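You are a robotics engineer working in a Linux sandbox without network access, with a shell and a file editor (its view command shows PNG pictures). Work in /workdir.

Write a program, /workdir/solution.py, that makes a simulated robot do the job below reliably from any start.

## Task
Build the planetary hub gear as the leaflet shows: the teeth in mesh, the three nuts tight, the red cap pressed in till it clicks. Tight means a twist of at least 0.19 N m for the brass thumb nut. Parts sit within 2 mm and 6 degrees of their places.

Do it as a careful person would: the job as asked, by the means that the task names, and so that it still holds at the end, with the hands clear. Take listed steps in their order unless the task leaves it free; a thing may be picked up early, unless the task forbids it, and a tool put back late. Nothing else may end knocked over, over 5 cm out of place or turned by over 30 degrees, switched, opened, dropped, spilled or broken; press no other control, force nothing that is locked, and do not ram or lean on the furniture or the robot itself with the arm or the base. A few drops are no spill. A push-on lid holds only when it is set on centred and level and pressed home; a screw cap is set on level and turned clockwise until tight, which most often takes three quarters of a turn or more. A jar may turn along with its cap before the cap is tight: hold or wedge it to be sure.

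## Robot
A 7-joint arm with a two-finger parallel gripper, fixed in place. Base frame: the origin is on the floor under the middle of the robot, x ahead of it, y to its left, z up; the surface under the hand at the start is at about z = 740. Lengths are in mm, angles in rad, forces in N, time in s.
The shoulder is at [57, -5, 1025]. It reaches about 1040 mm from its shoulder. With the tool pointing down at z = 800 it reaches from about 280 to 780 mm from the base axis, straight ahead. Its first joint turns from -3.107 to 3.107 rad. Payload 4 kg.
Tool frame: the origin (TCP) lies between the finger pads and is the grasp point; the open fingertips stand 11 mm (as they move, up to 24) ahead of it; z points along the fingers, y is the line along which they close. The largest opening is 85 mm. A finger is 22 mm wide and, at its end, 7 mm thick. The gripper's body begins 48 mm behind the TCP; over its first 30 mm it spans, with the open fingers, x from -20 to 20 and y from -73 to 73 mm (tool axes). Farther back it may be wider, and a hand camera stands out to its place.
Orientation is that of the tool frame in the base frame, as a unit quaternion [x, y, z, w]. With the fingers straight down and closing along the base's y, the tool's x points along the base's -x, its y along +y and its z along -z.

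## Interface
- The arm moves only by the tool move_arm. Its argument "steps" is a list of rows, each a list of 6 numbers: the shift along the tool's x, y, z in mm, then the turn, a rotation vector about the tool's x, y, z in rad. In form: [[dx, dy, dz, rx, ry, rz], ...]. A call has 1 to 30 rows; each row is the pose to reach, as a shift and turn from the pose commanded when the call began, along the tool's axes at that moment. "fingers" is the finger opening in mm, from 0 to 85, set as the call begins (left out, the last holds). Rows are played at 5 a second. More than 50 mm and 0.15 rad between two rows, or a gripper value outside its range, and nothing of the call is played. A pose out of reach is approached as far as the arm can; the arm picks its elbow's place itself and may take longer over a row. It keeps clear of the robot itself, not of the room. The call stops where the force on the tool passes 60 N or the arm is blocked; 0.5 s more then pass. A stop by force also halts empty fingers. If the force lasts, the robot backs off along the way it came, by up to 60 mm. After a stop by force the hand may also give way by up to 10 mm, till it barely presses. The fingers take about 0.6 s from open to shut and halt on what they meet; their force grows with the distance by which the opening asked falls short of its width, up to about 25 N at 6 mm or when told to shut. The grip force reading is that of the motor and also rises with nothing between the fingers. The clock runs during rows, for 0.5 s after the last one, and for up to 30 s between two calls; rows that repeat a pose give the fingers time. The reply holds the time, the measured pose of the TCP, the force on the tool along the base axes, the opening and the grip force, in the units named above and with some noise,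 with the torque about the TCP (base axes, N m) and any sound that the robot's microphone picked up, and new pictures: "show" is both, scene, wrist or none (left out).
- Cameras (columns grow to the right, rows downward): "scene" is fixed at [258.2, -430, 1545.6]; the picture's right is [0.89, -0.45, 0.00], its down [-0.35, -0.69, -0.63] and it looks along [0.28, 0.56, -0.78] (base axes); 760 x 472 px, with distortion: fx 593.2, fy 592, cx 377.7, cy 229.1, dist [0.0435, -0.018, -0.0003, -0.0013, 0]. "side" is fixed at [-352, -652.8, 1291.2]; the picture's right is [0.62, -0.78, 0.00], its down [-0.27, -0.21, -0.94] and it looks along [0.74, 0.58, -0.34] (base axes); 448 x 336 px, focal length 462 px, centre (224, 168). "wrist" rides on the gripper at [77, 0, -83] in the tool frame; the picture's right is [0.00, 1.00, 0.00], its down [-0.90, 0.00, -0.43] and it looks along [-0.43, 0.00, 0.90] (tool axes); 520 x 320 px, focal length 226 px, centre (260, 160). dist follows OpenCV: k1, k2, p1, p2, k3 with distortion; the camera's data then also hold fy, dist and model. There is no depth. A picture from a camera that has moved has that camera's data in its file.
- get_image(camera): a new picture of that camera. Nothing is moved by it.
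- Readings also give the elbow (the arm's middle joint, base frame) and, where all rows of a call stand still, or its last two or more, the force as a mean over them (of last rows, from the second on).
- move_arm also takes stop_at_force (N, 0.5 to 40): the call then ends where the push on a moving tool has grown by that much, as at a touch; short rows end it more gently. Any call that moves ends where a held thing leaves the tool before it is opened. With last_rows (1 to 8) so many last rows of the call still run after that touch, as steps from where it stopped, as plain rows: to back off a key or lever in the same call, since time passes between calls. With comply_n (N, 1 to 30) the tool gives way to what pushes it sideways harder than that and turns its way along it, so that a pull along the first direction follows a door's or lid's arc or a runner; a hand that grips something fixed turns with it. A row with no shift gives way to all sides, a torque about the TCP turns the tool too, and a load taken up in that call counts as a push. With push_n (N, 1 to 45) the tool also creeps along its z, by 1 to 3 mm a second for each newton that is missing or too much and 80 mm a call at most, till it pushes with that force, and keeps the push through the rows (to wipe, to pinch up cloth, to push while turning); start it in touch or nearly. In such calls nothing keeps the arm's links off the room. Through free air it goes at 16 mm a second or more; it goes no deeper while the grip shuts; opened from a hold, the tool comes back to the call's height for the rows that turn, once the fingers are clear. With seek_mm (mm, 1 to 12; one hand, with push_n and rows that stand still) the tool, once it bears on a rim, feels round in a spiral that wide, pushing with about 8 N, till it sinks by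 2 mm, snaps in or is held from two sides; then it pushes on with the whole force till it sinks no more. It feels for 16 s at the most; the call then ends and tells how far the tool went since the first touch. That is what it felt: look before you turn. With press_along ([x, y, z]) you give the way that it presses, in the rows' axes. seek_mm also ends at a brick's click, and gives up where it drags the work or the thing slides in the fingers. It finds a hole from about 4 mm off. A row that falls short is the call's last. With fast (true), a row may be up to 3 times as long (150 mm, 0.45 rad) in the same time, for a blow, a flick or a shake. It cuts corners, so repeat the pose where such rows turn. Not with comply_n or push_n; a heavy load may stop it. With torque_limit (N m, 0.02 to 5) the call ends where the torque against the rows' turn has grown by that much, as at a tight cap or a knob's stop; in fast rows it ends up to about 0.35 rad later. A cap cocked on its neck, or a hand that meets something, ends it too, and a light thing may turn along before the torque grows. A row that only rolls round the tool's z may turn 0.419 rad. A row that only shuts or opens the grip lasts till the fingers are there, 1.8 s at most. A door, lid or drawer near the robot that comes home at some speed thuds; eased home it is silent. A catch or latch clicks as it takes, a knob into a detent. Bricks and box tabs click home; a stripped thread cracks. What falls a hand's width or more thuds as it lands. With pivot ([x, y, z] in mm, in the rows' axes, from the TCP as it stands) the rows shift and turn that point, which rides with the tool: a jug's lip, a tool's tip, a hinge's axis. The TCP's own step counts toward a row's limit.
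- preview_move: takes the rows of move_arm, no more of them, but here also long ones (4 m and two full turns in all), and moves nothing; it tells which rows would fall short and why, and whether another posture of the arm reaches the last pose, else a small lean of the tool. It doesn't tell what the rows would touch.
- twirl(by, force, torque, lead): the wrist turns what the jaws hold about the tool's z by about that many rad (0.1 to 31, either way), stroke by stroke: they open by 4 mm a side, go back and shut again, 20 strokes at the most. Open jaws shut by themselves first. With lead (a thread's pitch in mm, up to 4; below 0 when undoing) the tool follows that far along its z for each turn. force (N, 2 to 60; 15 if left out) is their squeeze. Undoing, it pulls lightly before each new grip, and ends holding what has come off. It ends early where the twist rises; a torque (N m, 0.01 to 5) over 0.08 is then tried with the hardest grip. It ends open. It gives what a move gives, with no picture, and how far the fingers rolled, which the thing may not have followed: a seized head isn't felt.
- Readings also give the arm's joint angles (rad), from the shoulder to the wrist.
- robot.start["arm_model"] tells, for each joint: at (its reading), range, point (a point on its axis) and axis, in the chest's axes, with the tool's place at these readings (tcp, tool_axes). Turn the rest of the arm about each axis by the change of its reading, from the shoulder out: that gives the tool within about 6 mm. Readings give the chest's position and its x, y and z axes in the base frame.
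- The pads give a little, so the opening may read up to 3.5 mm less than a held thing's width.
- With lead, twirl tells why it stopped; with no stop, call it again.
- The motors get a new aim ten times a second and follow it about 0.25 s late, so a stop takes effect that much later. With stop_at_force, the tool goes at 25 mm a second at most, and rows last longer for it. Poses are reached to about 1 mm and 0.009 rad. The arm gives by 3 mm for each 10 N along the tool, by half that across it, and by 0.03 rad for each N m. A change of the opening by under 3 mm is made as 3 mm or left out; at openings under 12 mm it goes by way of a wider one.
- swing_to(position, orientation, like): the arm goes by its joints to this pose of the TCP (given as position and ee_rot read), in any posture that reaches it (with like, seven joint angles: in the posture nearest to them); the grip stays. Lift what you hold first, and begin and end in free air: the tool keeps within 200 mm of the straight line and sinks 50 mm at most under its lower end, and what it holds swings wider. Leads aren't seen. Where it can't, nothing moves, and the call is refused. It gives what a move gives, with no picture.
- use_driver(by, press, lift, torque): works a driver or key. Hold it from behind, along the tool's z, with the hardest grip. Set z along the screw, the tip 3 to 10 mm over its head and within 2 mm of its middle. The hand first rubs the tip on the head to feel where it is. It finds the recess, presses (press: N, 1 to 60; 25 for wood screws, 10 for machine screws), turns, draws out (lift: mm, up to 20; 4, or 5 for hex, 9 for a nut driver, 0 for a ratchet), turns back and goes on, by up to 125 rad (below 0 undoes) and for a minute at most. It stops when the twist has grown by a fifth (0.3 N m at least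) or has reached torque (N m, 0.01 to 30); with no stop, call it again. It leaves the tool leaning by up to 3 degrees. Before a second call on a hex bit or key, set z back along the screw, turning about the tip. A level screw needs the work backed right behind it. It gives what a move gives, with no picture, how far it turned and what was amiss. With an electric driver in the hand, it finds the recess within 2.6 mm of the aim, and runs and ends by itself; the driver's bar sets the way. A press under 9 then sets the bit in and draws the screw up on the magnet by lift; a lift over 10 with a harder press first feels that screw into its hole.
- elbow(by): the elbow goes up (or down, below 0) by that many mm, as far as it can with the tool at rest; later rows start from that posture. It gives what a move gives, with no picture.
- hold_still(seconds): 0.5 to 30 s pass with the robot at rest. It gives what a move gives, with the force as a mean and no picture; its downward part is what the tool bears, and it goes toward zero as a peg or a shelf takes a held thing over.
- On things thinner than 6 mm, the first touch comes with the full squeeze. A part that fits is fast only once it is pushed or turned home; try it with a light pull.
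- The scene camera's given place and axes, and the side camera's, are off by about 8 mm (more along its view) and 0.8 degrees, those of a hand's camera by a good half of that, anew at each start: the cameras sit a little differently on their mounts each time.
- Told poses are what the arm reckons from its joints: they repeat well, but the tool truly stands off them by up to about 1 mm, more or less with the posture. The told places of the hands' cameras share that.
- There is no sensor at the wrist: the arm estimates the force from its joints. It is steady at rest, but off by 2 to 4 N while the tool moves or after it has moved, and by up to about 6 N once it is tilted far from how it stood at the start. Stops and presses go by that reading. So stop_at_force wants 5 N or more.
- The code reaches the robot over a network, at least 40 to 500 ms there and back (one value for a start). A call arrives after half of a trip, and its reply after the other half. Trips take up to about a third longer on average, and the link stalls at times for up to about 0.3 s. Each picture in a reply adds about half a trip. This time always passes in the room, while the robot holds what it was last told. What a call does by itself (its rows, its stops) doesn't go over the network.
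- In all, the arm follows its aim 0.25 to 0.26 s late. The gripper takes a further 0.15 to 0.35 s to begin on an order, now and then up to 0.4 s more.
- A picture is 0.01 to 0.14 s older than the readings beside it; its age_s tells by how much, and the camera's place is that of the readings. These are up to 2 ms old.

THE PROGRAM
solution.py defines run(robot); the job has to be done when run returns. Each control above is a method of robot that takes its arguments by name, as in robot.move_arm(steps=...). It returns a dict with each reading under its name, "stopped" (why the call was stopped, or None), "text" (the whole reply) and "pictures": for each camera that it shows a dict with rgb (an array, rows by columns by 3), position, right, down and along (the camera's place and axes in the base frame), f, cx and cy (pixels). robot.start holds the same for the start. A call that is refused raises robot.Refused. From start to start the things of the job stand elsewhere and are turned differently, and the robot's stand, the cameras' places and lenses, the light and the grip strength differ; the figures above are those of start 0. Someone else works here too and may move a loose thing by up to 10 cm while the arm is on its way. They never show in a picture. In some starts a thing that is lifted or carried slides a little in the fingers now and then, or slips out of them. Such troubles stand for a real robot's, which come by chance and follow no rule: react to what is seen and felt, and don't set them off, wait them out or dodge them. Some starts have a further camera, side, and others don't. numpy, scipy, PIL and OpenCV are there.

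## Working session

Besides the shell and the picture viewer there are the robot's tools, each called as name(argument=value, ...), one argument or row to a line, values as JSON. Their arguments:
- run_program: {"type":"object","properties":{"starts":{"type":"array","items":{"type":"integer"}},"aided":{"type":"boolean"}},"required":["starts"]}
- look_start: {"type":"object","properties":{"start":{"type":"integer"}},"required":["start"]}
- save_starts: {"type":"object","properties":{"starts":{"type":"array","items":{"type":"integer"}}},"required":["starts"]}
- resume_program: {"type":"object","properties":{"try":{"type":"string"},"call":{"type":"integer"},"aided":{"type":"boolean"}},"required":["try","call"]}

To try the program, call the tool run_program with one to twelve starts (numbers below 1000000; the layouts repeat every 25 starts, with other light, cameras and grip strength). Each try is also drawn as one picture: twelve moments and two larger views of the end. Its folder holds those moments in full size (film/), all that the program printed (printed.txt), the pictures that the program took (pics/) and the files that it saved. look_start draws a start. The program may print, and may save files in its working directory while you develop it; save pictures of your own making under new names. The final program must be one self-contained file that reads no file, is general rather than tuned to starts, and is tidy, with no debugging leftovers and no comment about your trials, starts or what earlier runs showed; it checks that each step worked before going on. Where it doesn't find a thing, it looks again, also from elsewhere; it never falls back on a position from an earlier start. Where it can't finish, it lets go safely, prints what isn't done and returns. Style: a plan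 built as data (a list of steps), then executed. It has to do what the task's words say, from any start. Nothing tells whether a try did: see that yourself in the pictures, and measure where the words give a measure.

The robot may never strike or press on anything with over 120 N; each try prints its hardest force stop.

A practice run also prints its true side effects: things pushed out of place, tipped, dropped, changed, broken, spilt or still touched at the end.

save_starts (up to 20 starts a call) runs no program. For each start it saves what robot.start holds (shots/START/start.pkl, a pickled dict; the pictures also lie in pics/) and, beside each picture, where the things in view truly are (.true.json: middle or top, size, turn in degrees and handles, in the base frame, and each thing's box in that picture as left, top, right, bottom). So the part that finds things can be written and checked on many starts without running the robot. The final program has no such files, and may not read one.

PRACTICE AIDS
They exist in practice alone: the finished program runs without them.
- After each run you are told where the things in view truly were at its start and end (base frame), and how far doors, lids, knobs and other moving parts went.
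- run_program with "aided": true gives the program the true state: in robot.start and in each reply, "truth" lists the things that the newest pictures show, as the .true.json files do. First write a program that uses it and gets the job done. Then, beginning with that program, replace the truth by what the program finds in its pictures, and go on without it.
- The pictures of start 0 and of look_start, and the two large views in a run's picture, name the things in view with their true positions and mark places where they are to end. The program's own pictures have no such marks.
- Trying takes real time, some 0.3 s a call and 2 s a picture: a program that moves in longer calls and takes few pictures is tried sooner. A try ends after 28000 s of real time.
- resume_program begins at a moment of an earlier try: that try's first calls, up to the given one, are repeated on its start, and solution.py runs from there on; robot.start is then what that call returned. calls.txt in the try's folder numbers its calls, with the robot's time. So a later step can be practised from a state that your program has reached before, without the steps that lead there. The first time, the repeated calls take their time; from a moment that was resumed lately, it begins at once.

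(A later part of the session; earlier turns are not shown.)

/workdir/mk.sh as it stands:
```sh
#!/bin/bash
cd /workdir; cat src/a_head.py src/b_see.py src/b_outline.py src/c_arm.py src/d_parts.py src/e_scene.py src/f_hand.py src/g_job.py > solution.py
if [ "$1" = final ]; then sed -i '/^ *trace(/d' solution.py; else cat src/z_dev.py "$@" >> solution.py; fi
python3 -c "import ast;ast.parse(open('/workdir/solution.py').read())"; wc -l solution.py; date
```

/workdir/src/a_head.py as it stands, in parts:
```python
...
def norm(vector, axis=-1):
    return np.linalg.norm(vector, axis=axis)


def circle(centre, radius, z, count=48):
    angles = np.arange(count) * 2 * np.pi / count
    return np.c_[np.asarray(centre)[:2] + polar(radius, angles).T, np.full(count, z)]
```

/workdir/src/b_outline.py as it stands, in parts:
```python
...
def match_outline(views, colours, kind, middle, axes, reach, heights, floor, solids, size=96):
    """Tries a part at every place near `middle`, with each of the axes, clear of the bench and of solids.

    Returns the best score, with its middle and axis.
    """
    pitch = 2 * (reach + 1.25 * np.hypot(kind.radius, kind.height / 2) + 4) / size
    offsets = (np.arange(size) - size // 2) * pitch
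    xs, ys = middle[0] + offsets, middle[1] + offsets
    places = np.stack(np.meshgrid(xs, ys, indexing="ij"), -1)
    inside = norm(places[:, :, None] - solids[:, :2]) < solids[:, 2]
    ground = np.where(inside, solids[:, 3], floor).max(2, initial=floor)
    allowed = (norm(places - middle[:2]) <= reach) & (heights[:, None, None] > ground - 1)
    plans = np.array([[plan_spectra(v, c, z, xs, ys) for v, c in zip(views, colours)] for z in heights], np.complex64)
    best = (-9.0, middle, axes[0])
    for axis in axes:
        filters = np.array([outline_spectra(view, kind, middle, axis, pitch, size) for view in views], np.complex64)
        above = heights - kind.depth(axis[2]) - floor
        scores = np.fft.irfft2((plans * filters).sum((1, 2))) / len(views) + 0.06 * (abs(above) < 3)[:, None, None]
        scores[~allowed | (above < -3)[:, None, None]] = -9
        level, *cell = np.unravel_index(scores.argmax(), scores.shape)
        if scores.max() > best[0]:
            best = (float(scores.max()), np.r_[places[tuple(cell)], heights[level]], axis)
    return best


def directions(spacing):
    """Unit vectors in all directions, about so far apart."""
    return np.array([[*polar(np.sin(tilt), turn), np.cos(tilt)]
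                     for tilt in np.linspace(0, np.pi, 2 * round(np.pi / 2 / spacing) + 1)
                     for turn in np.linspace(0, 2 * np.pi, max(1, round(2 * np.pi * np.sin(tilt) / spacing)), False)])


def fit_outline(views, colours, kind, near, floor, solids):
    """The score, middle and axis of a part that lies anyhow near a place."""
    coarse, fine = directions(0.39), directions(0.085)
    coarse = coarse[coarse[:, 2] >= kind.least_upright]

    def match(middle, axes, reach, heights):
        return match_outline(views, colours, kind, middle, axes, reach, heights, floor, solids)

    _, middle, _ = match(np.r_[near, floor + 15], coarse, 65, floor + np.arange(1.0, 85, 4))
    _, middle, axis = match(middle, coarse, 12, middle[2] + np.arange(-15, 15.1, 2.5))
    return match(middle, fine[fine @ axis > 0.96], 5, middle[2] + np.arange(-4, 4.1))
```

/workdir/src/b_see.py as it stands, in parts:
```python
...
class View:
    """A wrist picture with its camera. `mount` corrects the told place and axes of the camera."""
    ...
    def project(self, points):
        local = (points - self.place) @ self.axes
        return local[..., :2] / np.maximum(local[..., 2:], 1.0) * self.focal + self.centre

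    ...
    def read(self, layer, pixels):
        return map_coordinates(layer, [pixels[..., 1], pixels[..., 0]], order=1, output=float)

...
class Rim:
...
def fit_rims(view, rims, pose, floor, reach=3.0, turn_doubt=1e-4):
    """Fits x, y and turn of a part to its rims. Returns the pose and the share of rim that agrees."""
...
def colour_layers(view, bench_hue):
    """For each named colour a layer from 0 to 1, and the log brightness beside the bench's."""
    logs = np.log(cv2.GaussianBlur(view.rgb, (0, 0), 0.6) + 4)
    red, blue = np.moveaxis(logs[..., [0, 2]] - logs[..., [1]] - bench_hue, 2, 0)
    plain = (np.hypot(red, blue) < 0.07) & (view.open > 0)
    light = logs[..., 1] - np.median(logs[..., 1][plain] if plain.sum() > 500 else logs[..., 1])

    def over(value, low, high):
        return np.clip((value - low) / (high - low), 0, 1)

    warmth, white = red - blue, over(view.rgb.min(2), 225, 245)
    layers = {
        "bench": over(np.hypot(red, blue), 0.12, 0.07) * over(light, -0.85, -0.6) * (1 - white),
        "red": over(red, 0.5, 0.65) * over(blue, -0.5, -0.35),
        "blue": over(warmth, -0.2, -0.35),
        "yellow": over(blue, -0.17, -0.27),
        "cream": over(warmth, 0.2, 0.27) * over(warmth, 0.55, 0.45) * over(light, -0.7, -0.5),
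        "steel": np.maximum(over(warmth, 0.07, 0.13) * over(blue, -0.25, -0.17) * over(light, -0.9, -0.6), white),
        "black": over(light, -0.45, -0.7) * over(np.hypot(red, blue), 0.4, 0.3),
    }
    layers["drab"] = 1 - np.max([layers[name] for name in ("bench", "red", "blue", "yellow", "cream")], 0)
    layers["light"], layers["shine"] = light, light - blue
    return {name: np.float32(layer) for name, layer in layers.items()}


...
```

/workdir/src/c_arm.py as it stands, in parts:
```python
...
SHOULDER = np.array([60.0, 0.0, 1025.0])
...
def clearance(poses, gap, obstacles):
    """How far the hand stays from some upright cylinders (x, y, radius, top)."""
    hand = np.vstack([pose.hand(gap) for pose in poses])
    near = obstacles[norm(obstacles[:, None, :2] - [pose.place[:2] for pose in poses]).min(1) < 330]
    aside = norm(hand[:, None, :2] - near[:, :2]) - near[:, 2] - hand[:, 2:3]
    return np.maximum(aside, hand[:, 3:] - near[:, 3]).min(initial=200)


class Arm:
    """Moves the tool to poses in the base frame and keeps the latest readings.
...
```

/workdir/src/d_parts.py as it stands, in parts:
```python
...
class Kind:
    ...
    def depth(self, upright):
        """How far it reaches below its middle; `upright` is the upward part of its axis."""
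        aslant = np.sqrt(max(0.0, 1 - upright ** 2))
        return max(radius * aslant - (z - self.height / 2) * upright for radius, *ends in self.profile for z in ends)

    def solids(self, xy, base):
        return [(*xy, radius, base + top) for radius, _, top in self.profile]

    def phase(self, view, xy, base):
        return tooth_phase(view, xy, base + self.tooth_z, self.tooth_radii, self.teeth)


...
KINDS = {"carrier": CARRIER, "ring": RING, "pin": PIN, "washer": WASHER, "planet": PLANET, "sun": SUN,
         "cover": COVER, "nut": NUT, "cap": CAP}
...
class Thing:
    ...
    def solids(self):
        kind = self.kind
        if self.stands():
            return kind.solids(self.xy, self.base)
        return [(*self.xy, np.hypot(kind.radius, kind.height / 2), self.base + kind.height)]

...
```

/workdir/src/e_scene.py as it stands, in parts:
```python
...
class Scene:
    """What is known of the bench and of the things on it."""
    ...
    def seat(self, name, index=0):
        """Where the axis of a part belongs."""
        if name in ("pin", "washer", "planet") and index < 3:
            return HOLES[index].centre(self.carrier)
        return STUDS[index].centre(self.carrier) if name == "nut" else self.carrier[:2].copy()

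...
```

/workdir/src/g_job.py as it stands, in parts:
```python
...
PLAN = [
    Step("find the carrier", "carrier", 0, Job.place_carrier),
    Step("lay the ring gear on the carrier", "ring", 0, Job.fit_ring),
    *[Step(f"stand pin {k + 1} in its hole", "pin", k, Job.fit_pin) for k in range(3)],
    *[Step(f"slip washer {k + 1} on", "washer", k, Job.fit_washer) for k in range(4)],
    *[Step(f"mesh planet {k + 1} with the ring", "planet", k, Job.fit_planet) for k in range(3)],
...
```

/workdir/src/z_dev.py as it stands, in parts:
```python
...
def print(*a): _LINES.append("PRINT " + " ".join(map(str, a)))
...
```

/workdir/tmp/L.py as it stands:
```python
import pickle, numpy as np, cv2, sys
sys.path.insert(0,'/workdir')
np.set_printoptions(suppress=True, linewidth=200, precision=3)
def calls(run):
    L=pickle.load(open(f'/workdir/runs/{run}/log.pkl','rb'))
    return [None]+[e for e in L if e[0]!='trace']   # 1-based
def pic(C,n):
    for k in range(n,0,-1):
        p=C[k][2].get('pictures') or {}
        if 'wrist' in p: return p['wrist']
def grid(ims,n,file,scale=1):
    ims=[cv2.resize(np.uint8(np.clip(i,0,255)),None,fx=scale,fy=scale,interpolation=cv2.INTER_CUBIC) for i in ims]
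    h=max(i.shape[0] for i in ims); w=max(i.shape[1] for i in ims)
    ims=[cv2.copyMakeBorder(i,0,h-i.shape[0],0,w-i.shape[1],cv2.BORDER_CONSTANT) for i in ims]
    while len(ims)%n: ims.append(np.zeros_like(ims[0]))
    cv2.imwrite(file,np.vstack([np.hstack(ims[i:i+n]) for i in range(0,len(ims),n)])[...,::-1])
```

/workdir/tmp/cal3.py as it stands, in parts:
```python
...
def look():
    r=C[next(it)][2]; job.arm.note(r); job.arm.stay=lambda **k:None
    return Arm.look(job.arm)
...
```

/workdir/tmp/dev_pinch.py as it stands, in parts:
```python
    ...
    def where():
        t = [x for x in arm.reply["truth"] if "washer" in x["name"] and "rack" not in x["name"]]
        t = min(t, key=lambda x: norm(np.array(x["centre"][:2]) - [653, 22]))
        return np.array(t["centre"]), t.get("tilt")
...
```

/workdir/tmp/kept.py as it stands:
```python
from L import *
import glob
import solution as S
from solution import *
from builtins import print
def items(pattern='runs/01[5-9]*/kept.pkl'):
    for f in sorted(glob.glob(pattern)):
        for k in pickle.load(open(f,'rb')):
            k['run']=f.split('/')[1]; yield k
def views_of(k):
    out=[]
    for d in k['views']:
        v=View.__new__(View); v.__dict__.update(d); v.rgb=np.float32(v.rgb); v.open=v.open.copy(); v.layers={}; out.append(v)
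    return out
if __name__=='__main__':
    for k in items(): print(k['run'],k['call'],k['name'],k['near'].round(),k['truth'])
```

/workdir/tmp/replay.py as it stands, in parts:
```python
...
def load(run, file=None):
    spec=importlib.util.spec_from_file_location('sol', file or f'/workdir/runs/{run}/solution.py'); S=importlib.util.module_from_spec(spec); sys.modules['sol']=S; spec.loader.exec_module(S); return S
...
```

View /workdir/tmp/a.png

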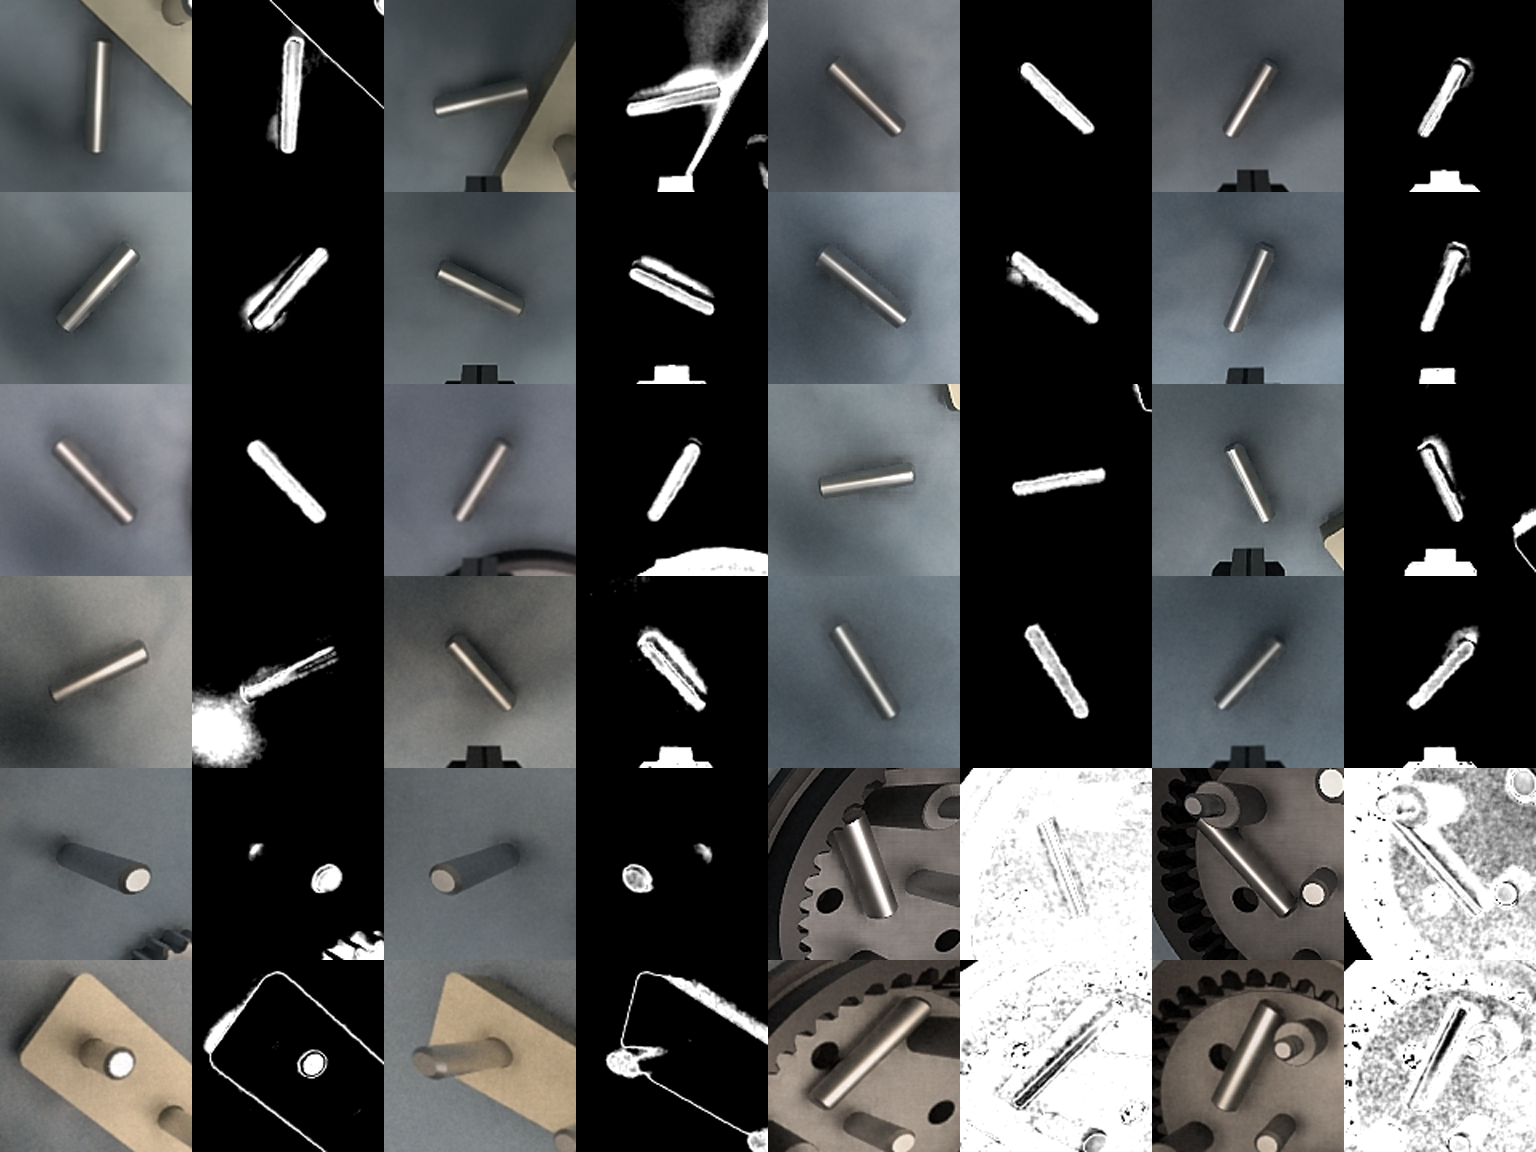

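```bash
cd /workdir && cat > tmp/x3.py <<'E'
from kept import *
from multiprocessing import Pool
cv2.setNumThreads(1)
def covered(view,solids,floor):
    m=np.zeros_like(view.open)
    for x,y,r,top in solids:
        if not np.isfinite(top): continue
        pts=np.vstack([circle((x,y),r,z,16) for z in (floor,top)])
        cv2.fillConvexPoly(m,cv2.convexHull(np.clip(view.project(pts),-2000,2000).astype(np.int32)),1)
    return m
def gleam(L):
    light=L['light']; k=cv2.getStructuringElement(cv2.MORPH_ELLIPSE,(17,17))
    g=np.clip((cv2.morphologyEx(light,cv2.MORPH_TOPHAT,k)-0.15)/0.25,0,1)*np.clip((light+0.5)/0.3,0,1)
    return g*(1-np.maximum(L['yellow'],np.maximum(L['red'],L['blue'])))
def fit(views,cols,kind,near,floor,solids):
    coarse, fine = directions(0.39), directions(0.085)
    coarse = coarse[coarse[:, 2] >= kind.least_upright]
    def match(middle, axes, reach, heights): return match_outline(views, cols, kind, middle, axes, reach, heights, floor, solids)
    _, middle, _ = match(np.r_[near, floor + 15], coarse, 65, floor + np.arange(1.0, 85, 4))
    score, middle, axis = match(middle, coarse, 12, middle[2] + np.arange(-15, 15.1, 2.5))
    for _ in range(3):
        before=score
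        score, middle, axis = match(middle, fine[fine @ axis > 0.96], 5, middle[2] + np.arange(-4, 4.1))
        if score<before+0.02: break
    return score,middle,axis
def one(k):
    kind=KINDS[k['name']]; out=[]
    for mode in MODES:
        views=k['V']() if 'V' in k else views_of(k); cols=[]
        for v in views:
            L=colour_layers(v,k['hue']); c=L[kind.colour]
            if kind.colour=='drab' and mode>0:
                g=gleam(L); known=k['solids']+[0,0,2,0]
                c=np.where(covered(v,known,k['floor']),g,np.maximum(c,g) if mode!=3 else g)
                if mode==2: v.open&=1-covered(v,known[known[:,2]<10],k['floor'])
            cols.append(c)
        s,m,a=fit(views,cols,kind,k['near'],k['floor'],k['solids'])
        t=k['truth']
        out.append(f"{s:.2f} {(m-[0,0,740]-t[0]).round().astype(int)} t{np.degrees(np.arccos(a[2])):.0f}".ljust(28))
    return f"{k['run']} {k['call']} {k['name']} d{norm(k['near']-t[0][:2]):.0f} t{t[1]}".ljust(38)+''.join(out)
MODES=(0,1,2,3)
class V:
    def __init__(s,d): s.d=d
    def __call__(s):
        vs=[View(r['pictures']['wrist'],s.d['mount']) for r in s.d['views'][1:]]
        for v in vs: v.open[190:,225:295]=0; v.open[230:,100:420]=0
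        return vs
if __name__=='__main__':
    ks=[k for k in items() if k['name'] in('pin','planet') and (k['run'],k['call']) in [('015_start1',96),('015_start1',180),('015_start18',194),('017_start17',129),('017_start17',135),('017_start17',153),('017_start19',88),('017_start4',215),('017_start5',75),('017_start5',81),('017_start5',101),('017_start8',262),('017_start9',75),('017_start9',81)]]
    seen=set()
    for d in pickle.load(open('tmp/fall.pkl','rb')):
        if len(d['views'])<4 or d['kind'] not in('pin','planet') or (d['run'],d['kind']) in seen: continue
        seen.add((d['run'],d['kind'])); c=np.array(d['truth'][0])
        ks.append(dict(run=d['run'],call=0,name=d['kind'],hue=d['hue'],floor=d['floor'],solids=np.zeros((0,4)),near=c[:2]+[25,-20],truth=(c-[0,0,740],d['truth'][1]),V=V(d)))
    with Pool(2) as p:
        for l in p.imap(one,ks): print(l,flush=True)
E
time OMP_NUM_THREADS=1 python3 tmp/x3.py
```

```text
015_start1 96 pin d4 t0               0.92 [  6  59 -10] t75      0.86 [ 0  0 -2] t0          0.86 [ 0  0 -2] t0          0.74 [ 0  0 -2] t0          
015_start1 180 pin d461 t0            0.93 [-464   73  -22] t90   0.94 [-464   73  -22] t90   0.94 [-464   73  -22] t90   0.44 [-464   56  -22] t90   
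015_start18 194 planet d1 t0          1.19 [0 0 0] t0             1.22 [0 0 0] t0             1.22 [0 0 0] t0             1.00 [0 0 1] t0             
017_start17 129 pin d30 t90           1.02 [ 7 38 -8] t105        0.82 [ 0 -1 -4] t65         0.63 [ 0 -1 -4] t65         0.82 [ 0 -1 -4] t65         
017_start17 135 pin d69 t0            1.11 [ 23  27 -13] t70      0.67 [-41  20  -9] t65      0.45 [ 11  58 -20] t95      0.67 [-41  20  -9] t65      
017_start17 153 pin d53 t0            1.07 [ 18  38 -13] t75      0.60 [ 21  33 -13] t75      0.40 [ 19  50 -23] t90      0.60 [ 21  33 -13] t75      
017_start19 88 pin d44 t0             0.80 [ 20 -18 -15] t70      0.53 [ 22 -15 -11] t70      0.53 [ 21 -17 -11] t70      0.43 [ 21 -17 -11] t70      
017_start4 215 planet d16 t0          1.26 [1 0 0] t0             1.33 [1 0 0] t0             1.33 [1 0 0] t0             1.09 [1 0 0] t0             
017_start5 75 pin d30 t90             1.10 [21 32 -8] t75         0.89 [-1  0 -2] t95         0.61 [-1 -1 -4] t65         0.89 [-1  0 -2] t95         
017_start5 81 pin d37 t90             1.16 [40 -3 -8] t75         0.61 [ 42 -25  -7] t60      0.40 [ 46   9 -18] t90      0.61 [ 42 -25  -7] t60      
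017_start5 101 pin d38 t90            1.12 [42 -7 -8] t75         0.61 [ 42 -25  -8] t65      0.39 [ 46  13 -18] t90      0.61 [ 42 -25  -8] t65      
017_start8 262 planet d35 t180        0.76 [ 1 -1 -2] t180        0.80 [ 1 -1 -2] t180        0.80 [ 1 -1 -2] t180        0.62 [ 0 -1 -2] t180        
017_start9 75 pin d19 t0              1.07 [ 19  37 -13] t75      0.53 [  9  25 -13] t60      0.43 [ 36  24 -18] t80      0.53 [  9  25 -13] t60      
017_start9 81 pin d42 t0              1.18 [ 32   4 -13] t75      0.69 [ 31  -5 -13] t65      0.42 [ 33  31 -23] t90      0.69 [ 31  -5 -13] t65      
012_start0 0 pin d32 t90              1.23 [-1  0 -3] t90         1.26 [-1  0 -3] t90         1.26 [-1  0 -3] t90         1.08 [-1  1 -2] t90         
012_start11 0 pin d32 t90             1.22 [ 1 -1 -2] t90         1.25 [ 1 -1 -2] t90         1.25 [ 1 -1 -2] t90         1.04 [ 1 -1 -3] t90         
012_start12 0 pin d32 t90             1.24 [ 0  2 -1] t90         1.27 [ 0  2 -1] t90         1.27 [ 0  2 -1] t90         1.12 [ 0  1 -1] t90         
012_start14 0 pin d32 t90             1.14 [ 0  0 -2] t90         1.15 [ 0  0 -2] t90         1.15 [ 0  0 -2] t90         0.99 [ 2  1 -1] t85         
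012_start15 0 pin d32 t90             1.28 [ 0  0 -1] t90         1.30 [ 0  0 -1] t90         1.30 [ 0  0 -1] t90         1.08 [ 1 -1 -2] t90         
012_start2 0 pin d32 t90              1.18 [ 1  0 -1] t85         1.21 [ 1  1 -1] t95         1.21 [ 1  1 -1] t95         1.03 [ 1  0 -1] t95         
012_start5 0 pin d32 t90              1.18 [ 1  2 -1] t85         1.25 [ 1  2 -2] t90         1.25 [ 1  2 -2] t90         0.99 [ 0  1 -2] t90         
012_start9 0 pin d32 t90              1.20 [ 0  0 -2] t90         1.28 [ 0  0 -2] t90         1.28 [ 0  0 -2] t90         1.07 [-1  0 -3] t90         
real	0m55.665s
user	1m45.887s
sys	0m0.585s
```

```bash
cd /workdir && python3 - <<'E'
import re
p='src/b_see.py'; s=open(p).read()
s=s.replace('''    layers["drab"] = 1 - np.max([layers[name] for name in ("bench", "red", "blue", "yellow", "cream")], 0)
''','''    ridges = cv2.morphologyEx(light, cv2.MORPH_TOPHAT, cv2.getStructuringElement(cv2.MORPH_ELLIPSE, (17, 17)))
    gaudy = np.max([layers[name] for name in ("red", "blue", "yellow")], 0)
    layers["gleam"] = over(ridges, 0.15, 0.4) * over(light, -0.5, -0.2) * (1 - gaudy)
''')
open(p,'w').write(s)
p='src/d_parts.py'; s=open(p).read()
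s=s.replace('"drab"','"gleam"'); open(p,'w').write(s)
p='src/b_outline.py'; s=open(p).read()
old=s[s.index('    inside = norm(places'):s.index('    plans = np.array')]
s=s.replace(old,'''    inside = norm(places[:, :, None] - solids[:, :2]) < solids[:, 2] - kind.bore
    headroom = heights[:, None, None] - np.where(inside, solids[:, 3], floor).max(2, initial=floor)
    allowed = (norm(places - middle[:2]) <= reach) & (headroom > min(kind.radius, kind.height / 2) - 4)
''')
old=s[s.index('        above = heights'):s.index('        level, *cell')]
s=s.replace(old,'''        scores = np.fft.irfft2((plans * filters).sum((1, 2))) / len(views) + 0.06 * (abs(headroom - kind.depth(axis[2])) < 3)
        scores[~allowed | (heights - kind.depth(axis[2]) < floor - 3)[:, None, None]] = -9
''')
old=s[s.index('    _, middle, axis = match(middle, coarse'):]
s=s.replace(old,'''    score, middle, axis = match(middle, coarse, 12, middle[2] + np.arange(-15, 15.1, 2.5))
    for _ in range(3):
        before, (score, middle, axis) = score, match(middle, fine[fine @ axis > 0.96], 5, middle[2] + np.arange(-4, 4.1))
        if score < before + 0.02:
            break
    return score, middle, axis


''')
open(p,'w').write(s)
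E
./mk.sh && cat > tmp/x4.py <<'E'
from kept import *
from multiprocessing import Pool
cv2.setNumThreads(1)
def one(k):
    kind=KINDS[k['name']]; views=views_of(k)
    s,m,a=fit_outline(views,[colour_layers(v,k['hue'])[kind.colour] for v in views],kind,k['near'],k['floor'],k['solids'])
    t=k['truth'] or ([0,0,0],None)
    return f"{k['run']} {k['call']} {k['name']} {k.get('tag','')} d{norm(k['near']-t[0][:2]):.0f} t{t[1]}".ljust(44)+f"{s:.2f} {(m-[0,0,740]-t[0]).round().astype(int)} t{np.degrees(np.arccos(a[2])):.0f}"
if __name__=='__main__':
    ks=[]; seen=set()
    for k in items():
        if k['run']=='015_start1' and k['call']>186 or k['run']=='017_start12' and k['call']>190 or k['run'] in('017_start5','017_start9') and k['call']>100: continue
        ks.append(k)
        so=k['solids']; pl=[p for p in so if p[2]==20.3 and p[3]<760 and norm(p[:2]-k['near'])<75]
        for p in pl[:1]:
            if (k['run'],tuple(p[:2].round())) in seen: continue
            seen.add((k['run'],tuple(p[:2].round())))
            ks.append({**k,'name':'planet','tag':'seen','near':p[:2],'solids':so[norm(so[:,:2]-p[:2])>3],'truth':([*p[:2],12],0)})
        if not pl and k['name']!='planet' and k['run'] not in seen:
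            seen.add(k['run']); ks.append({**k,'name':'planet','tag':'NONE'})
            if k['name']!='pin': ks.append({**k,'name':'pin','tag':'NONE'})
    with Pool(2) as p:
        for l in p.imap(one,ks): print(l,flush=True)
E
time OMP_NUM_THREADS=1 python3 tmp/x4.py | sort -k3,4 -s
```

```text
1775 solution.py
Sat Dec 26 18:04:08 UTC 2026
017_start0 291 cap  d508 tNone              0.35 [524 130  75] t20
017_start1 340 cap  d708 tNone              1.87 [ 687 -172   10] t0
017_start1 355 cap  d708 tNone              1.86 [ 684 -175   10] t0
017_start1 310 cover  d14 t0                1.77 [0 1 1] t0
017_start4 340 cover  d17 t20               1.50 [1 0 1] t20
017_start4 310 cover  d18 t0                1.69 [1 1 2] t0
017_start1 431 nut  d0 t90                  1.61 [0 0 0] t90
015_start10 339 nut  d1 t180                1.57 [1 0 1] t180
017_start1 396 nut  d20 t0                  1.60 [ 0 -1  1] t0
015_start10 356 nut  d3 t90                 1.64 [ 0 -1  0] t90
017_start1 425 nut  d69 t90                 1.45 [0 0 0] t90
015_start10 333 nut  d76 t180               1.99 [1 0 1] t180
017_start9 75 pin  d19 t0                   0.52 [12 33 12] t80
017_start17 129 pin  d30 t90                0.92 [-1 -2 -3] t90
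017_start5 75 pin  d30 t90                  0.94 [ 0 -1 -2] t90
017_start17 171 pin  d32 t0                 0.52 [ 16  44 -11] t90
017_start9 93 pin  d32 t0                   0.59 [ 26  26 -11] t90
017_start5 81 pin  d37 t90                  0.59 [ 43 -15  -6] t90
015_start1 96 pin  d4 t0                    0.46 [ 6 62 -2] t95
017_start5 95 pin  d40 t90                  0.54 [28 28 -5] t90
017_start9 99 pin  d41 t0                   0.56 [ 30 -18 -11] t90
017_start17 165 pin  d42 t0                 0.51 [ 33   1 -11] t90
017_start9 81 pin  d42 t0                   0.58 [ 31 -14 -12] t70
017_start19 88 pin  d44 t0                  0.43 [ 21 -17 -11] t70
015_start1 180 pin  d461 t0                 0.44 [-464   56  -22] t90
015_start1 186 pin  d470 t0                 0.27 [-477  106   27] t100
017_start17 253 pin  d473 t0                0.52 [-303 -364   36] t65
017_start17 153 pin  d53 t0                 0.58 [ 23  30 -10] t90
017_start17 259 pin  d579 t0                0.50 [-280 -486   49] t65
015_start1 102 pin  d60 t0                  0.41 [41 55 -7] t90
017_start17 147 pin  d60 t90                0.55 [ 70 -21  -6] t90
017_start17 135 pin  d69 t0                 0.74 [-35  23  -3] t90
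015_start10 333 pin NONE d76 t180           0.63 [-111   24   58] t80
015_start6 47 pin NONE d64 t0               0.45 [-43 -35  -5] t95
017_start0 232 pin NONE d20 t0              0.61 [64 22 29] t75
017_start1 310 pin NONE d14 t0              0.40 [ 4  6 15] t20
017_start12 53 pin NONE d16 t0              0.58 [-7 54 -1] t105
017_start14 56 pin NONE d22 t2              0.64 [ 60 -29  -9] t90
017_start15 140 pin NONE d33 t0             0.48 [ 7 17 11] t90
017_start17 50 pin NONE d5 t0               0.61 [-11  53   0] t70
017_start18 55 pin NONE d89 t0              0.46 [-23 -48  -7] t90
017_start4 61 pin NONE d2 t0                0.59 [-19  53   9] t50
017_start8 53 pin NONE d20 t0               0.58 [  1 -58  22] t80
015_start18 194 planet  d1 t0               1.00 [0 0 1] t0
017_start4 215 planet  d16 t0               1.09 [1 0 0] t0
017_start8 262 planet  d35 t180             0.62 [ 0 -1 -2] t180
015_start18 188 planet  d47 t0              1.07 [1 0 1] t0
015_start1 96 planet NONE d4 t0             0.40 [-37 -53   2] t0
015_start10 333 planet NONE d76 t180        0.41 [6 3 5] t20
015_start6 47 planet NONE d64 t0            0.34 [-30 -38   8] t100
017_start0 232 planet NONE d20 t0           0.49 [40 60 30] t5
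017_start1 310 planet NONE d14 t0           0.57 [0 1 1] t0
017_start12 53 planet NONE d16 t0           0.34 [-44  -4   7] t120
017_start14 56 planet NONE d22 t2           0.46 [21 45  6] t110
017_start15 140 planet NONE d33 t0          0.39 [ 6 -7  6] t10
017_start17 50 planet NONE d5 t0            0.32 [  1 -43  10] t130
017_start18 55 planet NONE d89 t0           0.35 [-13 -45   8] t95
017_start19 88 planet NONE d44 t0           0.32 [  4  15 -13] t145
017_start4 61 planet NONE d2 t0             0.33 [12 53  8] t115
017_start5 75 planet NONE d30 t90           0.48 [ 3 18  9] t130
017_start8 53 planet NONE d20 t0            0.42 [-6 43 15] t120
017_start9 75 planet NONE d19 t0            0.38 [ 7 -5 13] t105
017_start17 72 ring  d0 t0                  1.47 [0 0 1] t0
017_start14 103 ring  d1 t20                1.37 [1 1 0] t20
017_start14 168 ring  d1 t7                 1.30 [ 1  1 -5] t5
017_start18 61 ring  d10 t0                 1.44 [-1  0  0] t0
017_start14 78 ring  d12 t20                1.44 [2 2 2] t25
017_start12 53 ring  d16 t0                 1.48 [0 1 1] t0
015_start6 53 ring  d2 t0                   1.42 [-1  0 -1] t0
017_start12 164 ring  d2 t9                 1.20 [ 1  1 -5] t5
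017_start14 146 ring  d2 t7                 1.32 [ 1  1 -6] t0
017_start18 118 ring  d2 t13                1.50 [0 1 1] t15
017_start4 61 ring  d2 t0                   1.50 [1 1 1] t0
017_start8 53 ring  d20 t0                  1.20 [-1  0  0] t0
017_start12 72 ring  d21 t0                 1.25 [-1  0  1] t0
017_start14 56 ring  d22 t2                 1.34 [0 0 0] t0
017_start12 142 ring  d3 t9                 1.21 [ 0  2 -4] t5
017_start12 186 ring  d3 t9                 1.20 [ 2  1 -4] t5
017_start14 127 ring  d3 t20                1.36 [1 1 1] t20
017_start17 66 ring  d32 t0                 1.55 [0 0 1] t0
017_start12 120 ring  d4 t9                 1.21 [ 1  2 -4] t5
017_start8 75 ring  d4 t9                   1.32 [ 0  1 -6] t5
017_start17 50 ring  d5 t0                  1.45 [-1  0  1] t0
015_start6 47 ring  d64 t0                  1.45 [-2 -1 -1] t0
017_start12 102 ring  d7 t19                1.31 [0 0 0] t20
017_start18 88 ring  d8 t14                 1.48 [-1 -1 -1] t15
017_start18 105 ring  d8 t13                1.50 [0 1 0] t15
017_start8 101 ring  d8 t20                 1.44 [ 0 -1  1] t20
017_start18 55 ring  d89 t0                 1.47 [ 2 -3  9] t10
017_start0 232 sun  d20 t0                  1.23 [0 0 0] t0
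017_start15 171 washer  d1 t0               2.08 [0 0 1] t5
017_start15 188 washer  d2 t0               2.09 [0 0 1] t5
017_start15 140 washer  d33 t0              1.56 [ 0 -1  1] t0
017_start15 146 washer  d35 t28             1.53 [ 0 -1  1] t25
real	1m0.389s
user	1m55.997s
sys	0m0.822s
```

```bash
cd /workdir && grep -h "] seat " runs/01[57]_*/trace.txt | awk '{n=$3; s=$NF; a[n]=a[n]" "s} END{for(k in a) print k, a[k]}' | while read k r; do echo $k $(echo $r | tr ' ' '\n' | sort -n | head -14 | paste -sd' ') ... n=$(echo $r | wc -w) med $(echo $r | tr ' ' '\n' | sort -n | awk '{a[NR]=$1} END{print a[int(NR/2)]}'); done
cat > tmp/x5.py <<'E'
from kept import *
import re,collections
res=collections.defaultdict(list)
for f in sorted(glob.glob('runs/015_*/states.pkl')):
    run=f.split('/')[1]; C=calls(run); ST=pickle.load(open(f,'rb'))
    for n,b in ST.items():
        st=pickle.loads(b)
        if st['carrier'] is None or not st['built']: continue
        k=next(k for k in range(n,0,-1) if (C[k][2].get('pictures') or {}).get('wrist'))
        if n-k>0: continue
        sc=Scene(); sc.carrier=st['carrier']
        class R: start=C[k][2]
        arm=Arm(R); arm.mount=st['mount']; arm.stay=lambda **k:None; view=arm.look()
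        order=[(s.part,s.index) for s in PLAN[1:]]
        done=[o for o in dict.fromkeys(order) if o in st['built']]; todo=[o for o in dict.fromkeys(order) if o not in st['built']]
        for name,index in todo[:2]:
            kind=KINDS[name]; seat=sc.seat(name,index)
            pose,share=fit_rims(view,kind.rims,seat,st['floor']+kind.seat,3.0)
            res[name].append(round(share,2) if norm(pose[:2]-seat)<2 else 0)
for k,v in res.items(): print(k,len(v),sorted(v)[::-1][:12])
E
./mk.sh >/dev/null; python3 tmp/x5.py
```

```text
cap 0.4 0.55 0.56 0.59 0.61 0.65 0.69 0.75 0.76 0.83 0.89 0.92 ... n=12 med 0.65
washer 0.35 0.42 0.46 0.54 0.54 0.55 0.58 0.6 0.6 0.61 0.61 0.62 0.62 0.62 ... n=56 med 0.67
ring 0.5 0.52 0.52 0.55 0.56 0.56 0.57 0.57 0.61 0.62 0.64 0.64 0.65 0.65 ... n=19 med 0.61
pin 0.35 0.4 0.4 0.45 0.5 0.5 0.5 0.5 0.65 0.7 0.7 0.75 0.75 0.75 ... n=54 med 1.0
sun 1.0 1.0 1.0 1.0 1.0 1.0 1.0 1.0 1.0 1.0 1.0 1.0 ... n=12 med 1.0
planet 0.5 0.65 0.65 0.73 0.73 0.73 0.73 0.73 0.73 0.73 0.73 0.73 0.77 0.77 ... n=39 med 0.77
cover 0.55 0.59 0.68 0.7 0.7 0.79 0.81 0.81 0.81 0.83 0.84 0.85 ... n=12 med 0.79
pin 50 [np.float64(0.83), np.float64(0.6), np.float64(0.45), np.float64(0.4), np.float64(0.4), np.float64(0.3), np.float64(0.25), np.float64(0.25), np.float64(0.2), np.float64(0.2), np.float64(0.15), 0]
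washer 73 [np.float64(0.11), np.float64(0.1), np.float64(0.1), np.float64(0.09), np.float64(0.09), np.float64(0.09), np.float64(0.09), np.float64(0.08), np.float64(0.08), np.float64(0.08), np.float64(0.07), np.float64(0.07)]
planet 54 [np.float64(0.77), np.float64(0.73), np.float64(0.73), np.float64(0.69), np.float64(0.69), np.float64(0.69), np.float64(0.69), np.float64(0.69), np.float64(0.65), np.float64(0.5), 0, 0]
sun 18 [np.float64(0.81), np.float64(0.77), np.float64(0.69), np.float64(0.65), np.float64(0.65), np.float64(0.62), np.float64(0.62), np.float64(0.58), np.float64(0.58), np.float64(0.5), np.float64(0.5), np.float64(0.46)]
cover 18 [np.float64(0.29), np.float64(0.14), np.float64(0.13), np.float64(0.12), 0, 0, 0, 0, 0, 0, 0, 0]
nut 27 [np.float64(0.21), np.float64(0.17), np.float64(0.17), np.float64(0.16), np.float64(0.12), 0, 0, 0, 0, 0, 0, 0]
```

```bash
cd /workdir && python3 - <<'E'
s=open('tmp/x5.py').read()
s=s[:s.index("        for name,index in todo[:2]:")]+'''        for tag,lst in (('absent',todo[:2]),('there',done[-1:])):
          for name,index in lst:
            kind=KINDS[name]; seat=sc.seat(name,index)
            if kind.teeth: res[name,tag].append(round(float(kind.phase(view,seat,st['floor']+kind.seat)[1]),2))
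for k,v in res.items(): print(k,len(v),sorted(v,reverse=k[1]=='absent')[:14])
'''
open('tmp/x6.py','w').write(s.replace("'runs/015_*","'runs/01[57]_*"))
E
python3 tmp/x6.py
```

```text
('ring', 'there') 19 [0.76, 0.78, 0.81, 0.81, 0.82, 0.83, 0.83, 0.85, 0.86, 0.86, 0.88, 0.88, 0.88, 0.88]
('planet', 'absent') 81 [0.7, 0.46, 0.46, 0.41, 0.4, 0.39, 0.38, 0.37, 0.37, 0.37, 0.36, 0.36, 0.36, 0.36]
('planet', 'there') 40 [0.0, 0.42, 0.83, 0.83, 0.84, 0.84, 0.85, 0.85, 0.85, 0.86, 0.86, 0.87, 0.87, 0.88]
('sun', 'absent') 27 [0.4, 0.39, 0.38, 0.36, 0.36, 0.36, 0.35, 0.33, 0.32, 0.32, 0.3, 0.29, 0.26, 0.24]
('sun', 'there') 12 [0.69, 0.72, 0.77, 0.78, 0.8, 0.8, 0.81, 0.82, 0.83, 0.84, 0.85, 0.85]
```

```bash
cd /workdir && grep -h "ringtop" runs/01[57]_*/trace.txt | awk '{print $3}' | sort -n | paste -sd' ' | cut -c1-400; cat > tmp/x7.py <<'E'
from kept import *
for f in sorted(glob.glob('runs/01[57]_*/states.pkl')):
    run=f.split('/')[1]; C=calls(run); ST=pickle.load(open(f,'rb'))
    st=pickle.loads(ST[max(ST)]); lf=st['leaflet']
    first=[pickle.loads(ST[k]) for k in sorted(ST) if pickle.loads(ST[k])['things']][0]
    cl=[]
    for k in range(1,len(C)):
        class R: start=C[k][2]
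        a=Arm(R); cl.append(clearance([a.pose],a.gap,lf))
    cl=np.array(cl); k=cl.argmin()
    d=min((norm(first['leaflet'][:,:2]-t['xy']).min(),t['name']) for t in first['things'] if t['score']>1.6)
    print(run,'min',cl.min().round(),'call',k+1,C[k+1][2]['position'],(C[k+1][2]['stopped'] or '')[:30],'n<0',(cl<0).sum(),'leaflet x0',lf[:,0].min(),len(lf),'nearest',round(d[0]),d[1], 'far',max(norm(t['xy']-SHOULDER[:2]) for t in first['things'] if t['score']>1.6).round())
E
python3 tmp/x7.py
```

```text
30.6 30.7 30.7 30.7 30.8 30.8 30.8 30.8 30.8 30.8 30.8 30.8 30.8 30.8 30.8 30.9 30.9 30.9 30.9 30.9 30.9 30.9 30.9 31.0 31.0 31.0 31.0 31.0 31.0 31.0 31.0 31.0 31.0 31.0 31.1 31.1 31.1 31.1 31.1 31.1 31.1 31.1 31.1 31.1 31.1 31.1 31.1 31.2 31.2 31.2 31.2 31.2 31.2 31.2 31.2 31.3 31.3
015_start1 min 19.0 call 38 [748.1, 371.4, 767.8]  n<0 0 leaflet x0 830.0 165 nearest 89 planet far 776.0
015_start10 min 27.0 call 252 [860.7, -128.2, 782.2]  n<0 0 leaflet x0 830.0 156 nearest 119 planet far 815.0
015_start11 min 13.0 call 487 [713.7, 42.3, 785.8]  n<0 0 leaflet x0 830.0 171 nearest 91 sun far 818.0
015_start13 min 27.0 call 496 [809.1, -37.1, 789.3]  n<0 0 leaflet x0 890.0 154 nearest 10 pin far 853.0
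015_start16 min 14.0 call 418 [788.6, 18.3, 778.7]  n<0 0 leaflet x0 890.0 156 nearest 99 nut far 840.0
015_start18 min 7.0 call 560 [737.2, 164.5, 772.3]  n<0 0 leaflet x0 810.0 178 nearest 74 cap far 743.0
015_start2 min 24.0 call 192 [761.7, -44.3, 792.3]  n<0 0 leaflet x0 870.0 159 nearest 127 planet far 756.0
015_start3 min 13.0 call 51 [706.7, 199.8, 799.5]  n<0 0 leaflet x0 810.0 168 nearest 81 planet far 717.0
015_start6 min 9.0 call 208 [766.0, -26.8, 855.0]  n<0 0 leaflet x0 810.0 165 nearest 58 nut far 774.0
015_start7 min 12.0 call 237 [787.8, 171.6, 781.5]  n<0 0 leaflet x0 870.0 167 nearest 79 planet far 841.0
017_start0 min 14.0 call 41 [718.2, 193.8, 764.9]  n<0 0 leaflet x0 830.0 174 nearest 80 cap far 704.0
017_start1 min 17.0 call 219 [758.3, -23.7, 779.9]  n<0 0 leaflet x0 830.0 173 nearest 89 planet far 776.0
017_start12 min 35.0 call 41 [747.8, 364.0, 767.6]  n<0 0 leaflet x0 830.0 178 nearest 118 sun far 775.0
017_start14 min 68.0 call 40 [660.0, 345.3, 787.5]  n<0 0 leaflet x0 830.0 183 nearest 137 nut far 740.0
017_start15 min -27.0 call 312 [936.8, 108.5, 922.4] stopped in row 9: the force on n<0 10 leaflet x0 850.0 153 nearest 77 nut far 761.0
017_start17 min -30.0 call 265 [915.9, -4.5, 897.0]  n<0 7 leaflet x0 830.0 186 nearest 94 sun far 750.0
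017_start18 min -40.0 call 144 [962.5, 167.3, 953.6] stopped in row 10: the force o n<0 5 leaflet x0 810.0 178 nearest 74 cap far 743.0
017_start19 min -39.0 call 187 [936.4, -24.8, 922.1] stopped in row 10: the force o n<0 17 leaflet x0 830.0 188 nearest 126 ring far 742.0
017_start4 min 14.0 call 203 [756.3, 0.5, 780.1]  n<0 0 leaflet x0 830.0 160 nearest 75 planet far 769.0
017_start5 min 26.0 call 110 [685.4, 132.1, 815.1]  n<0 0 leaflet x0 810.0 161 nearest 74 sun far 776.0
017_start8 min 11.0 call 285 [776.3, 24.6, 779.7]  n<0 0 leaflet x0 830.0 167 nearest 69 planet far 801.0
017_start9 min 35.0 call 38 [687.1, 293.5, 764.5]  n<0 0 leaflet x0 830.0 159 nearest 67 nut far 734.0
```

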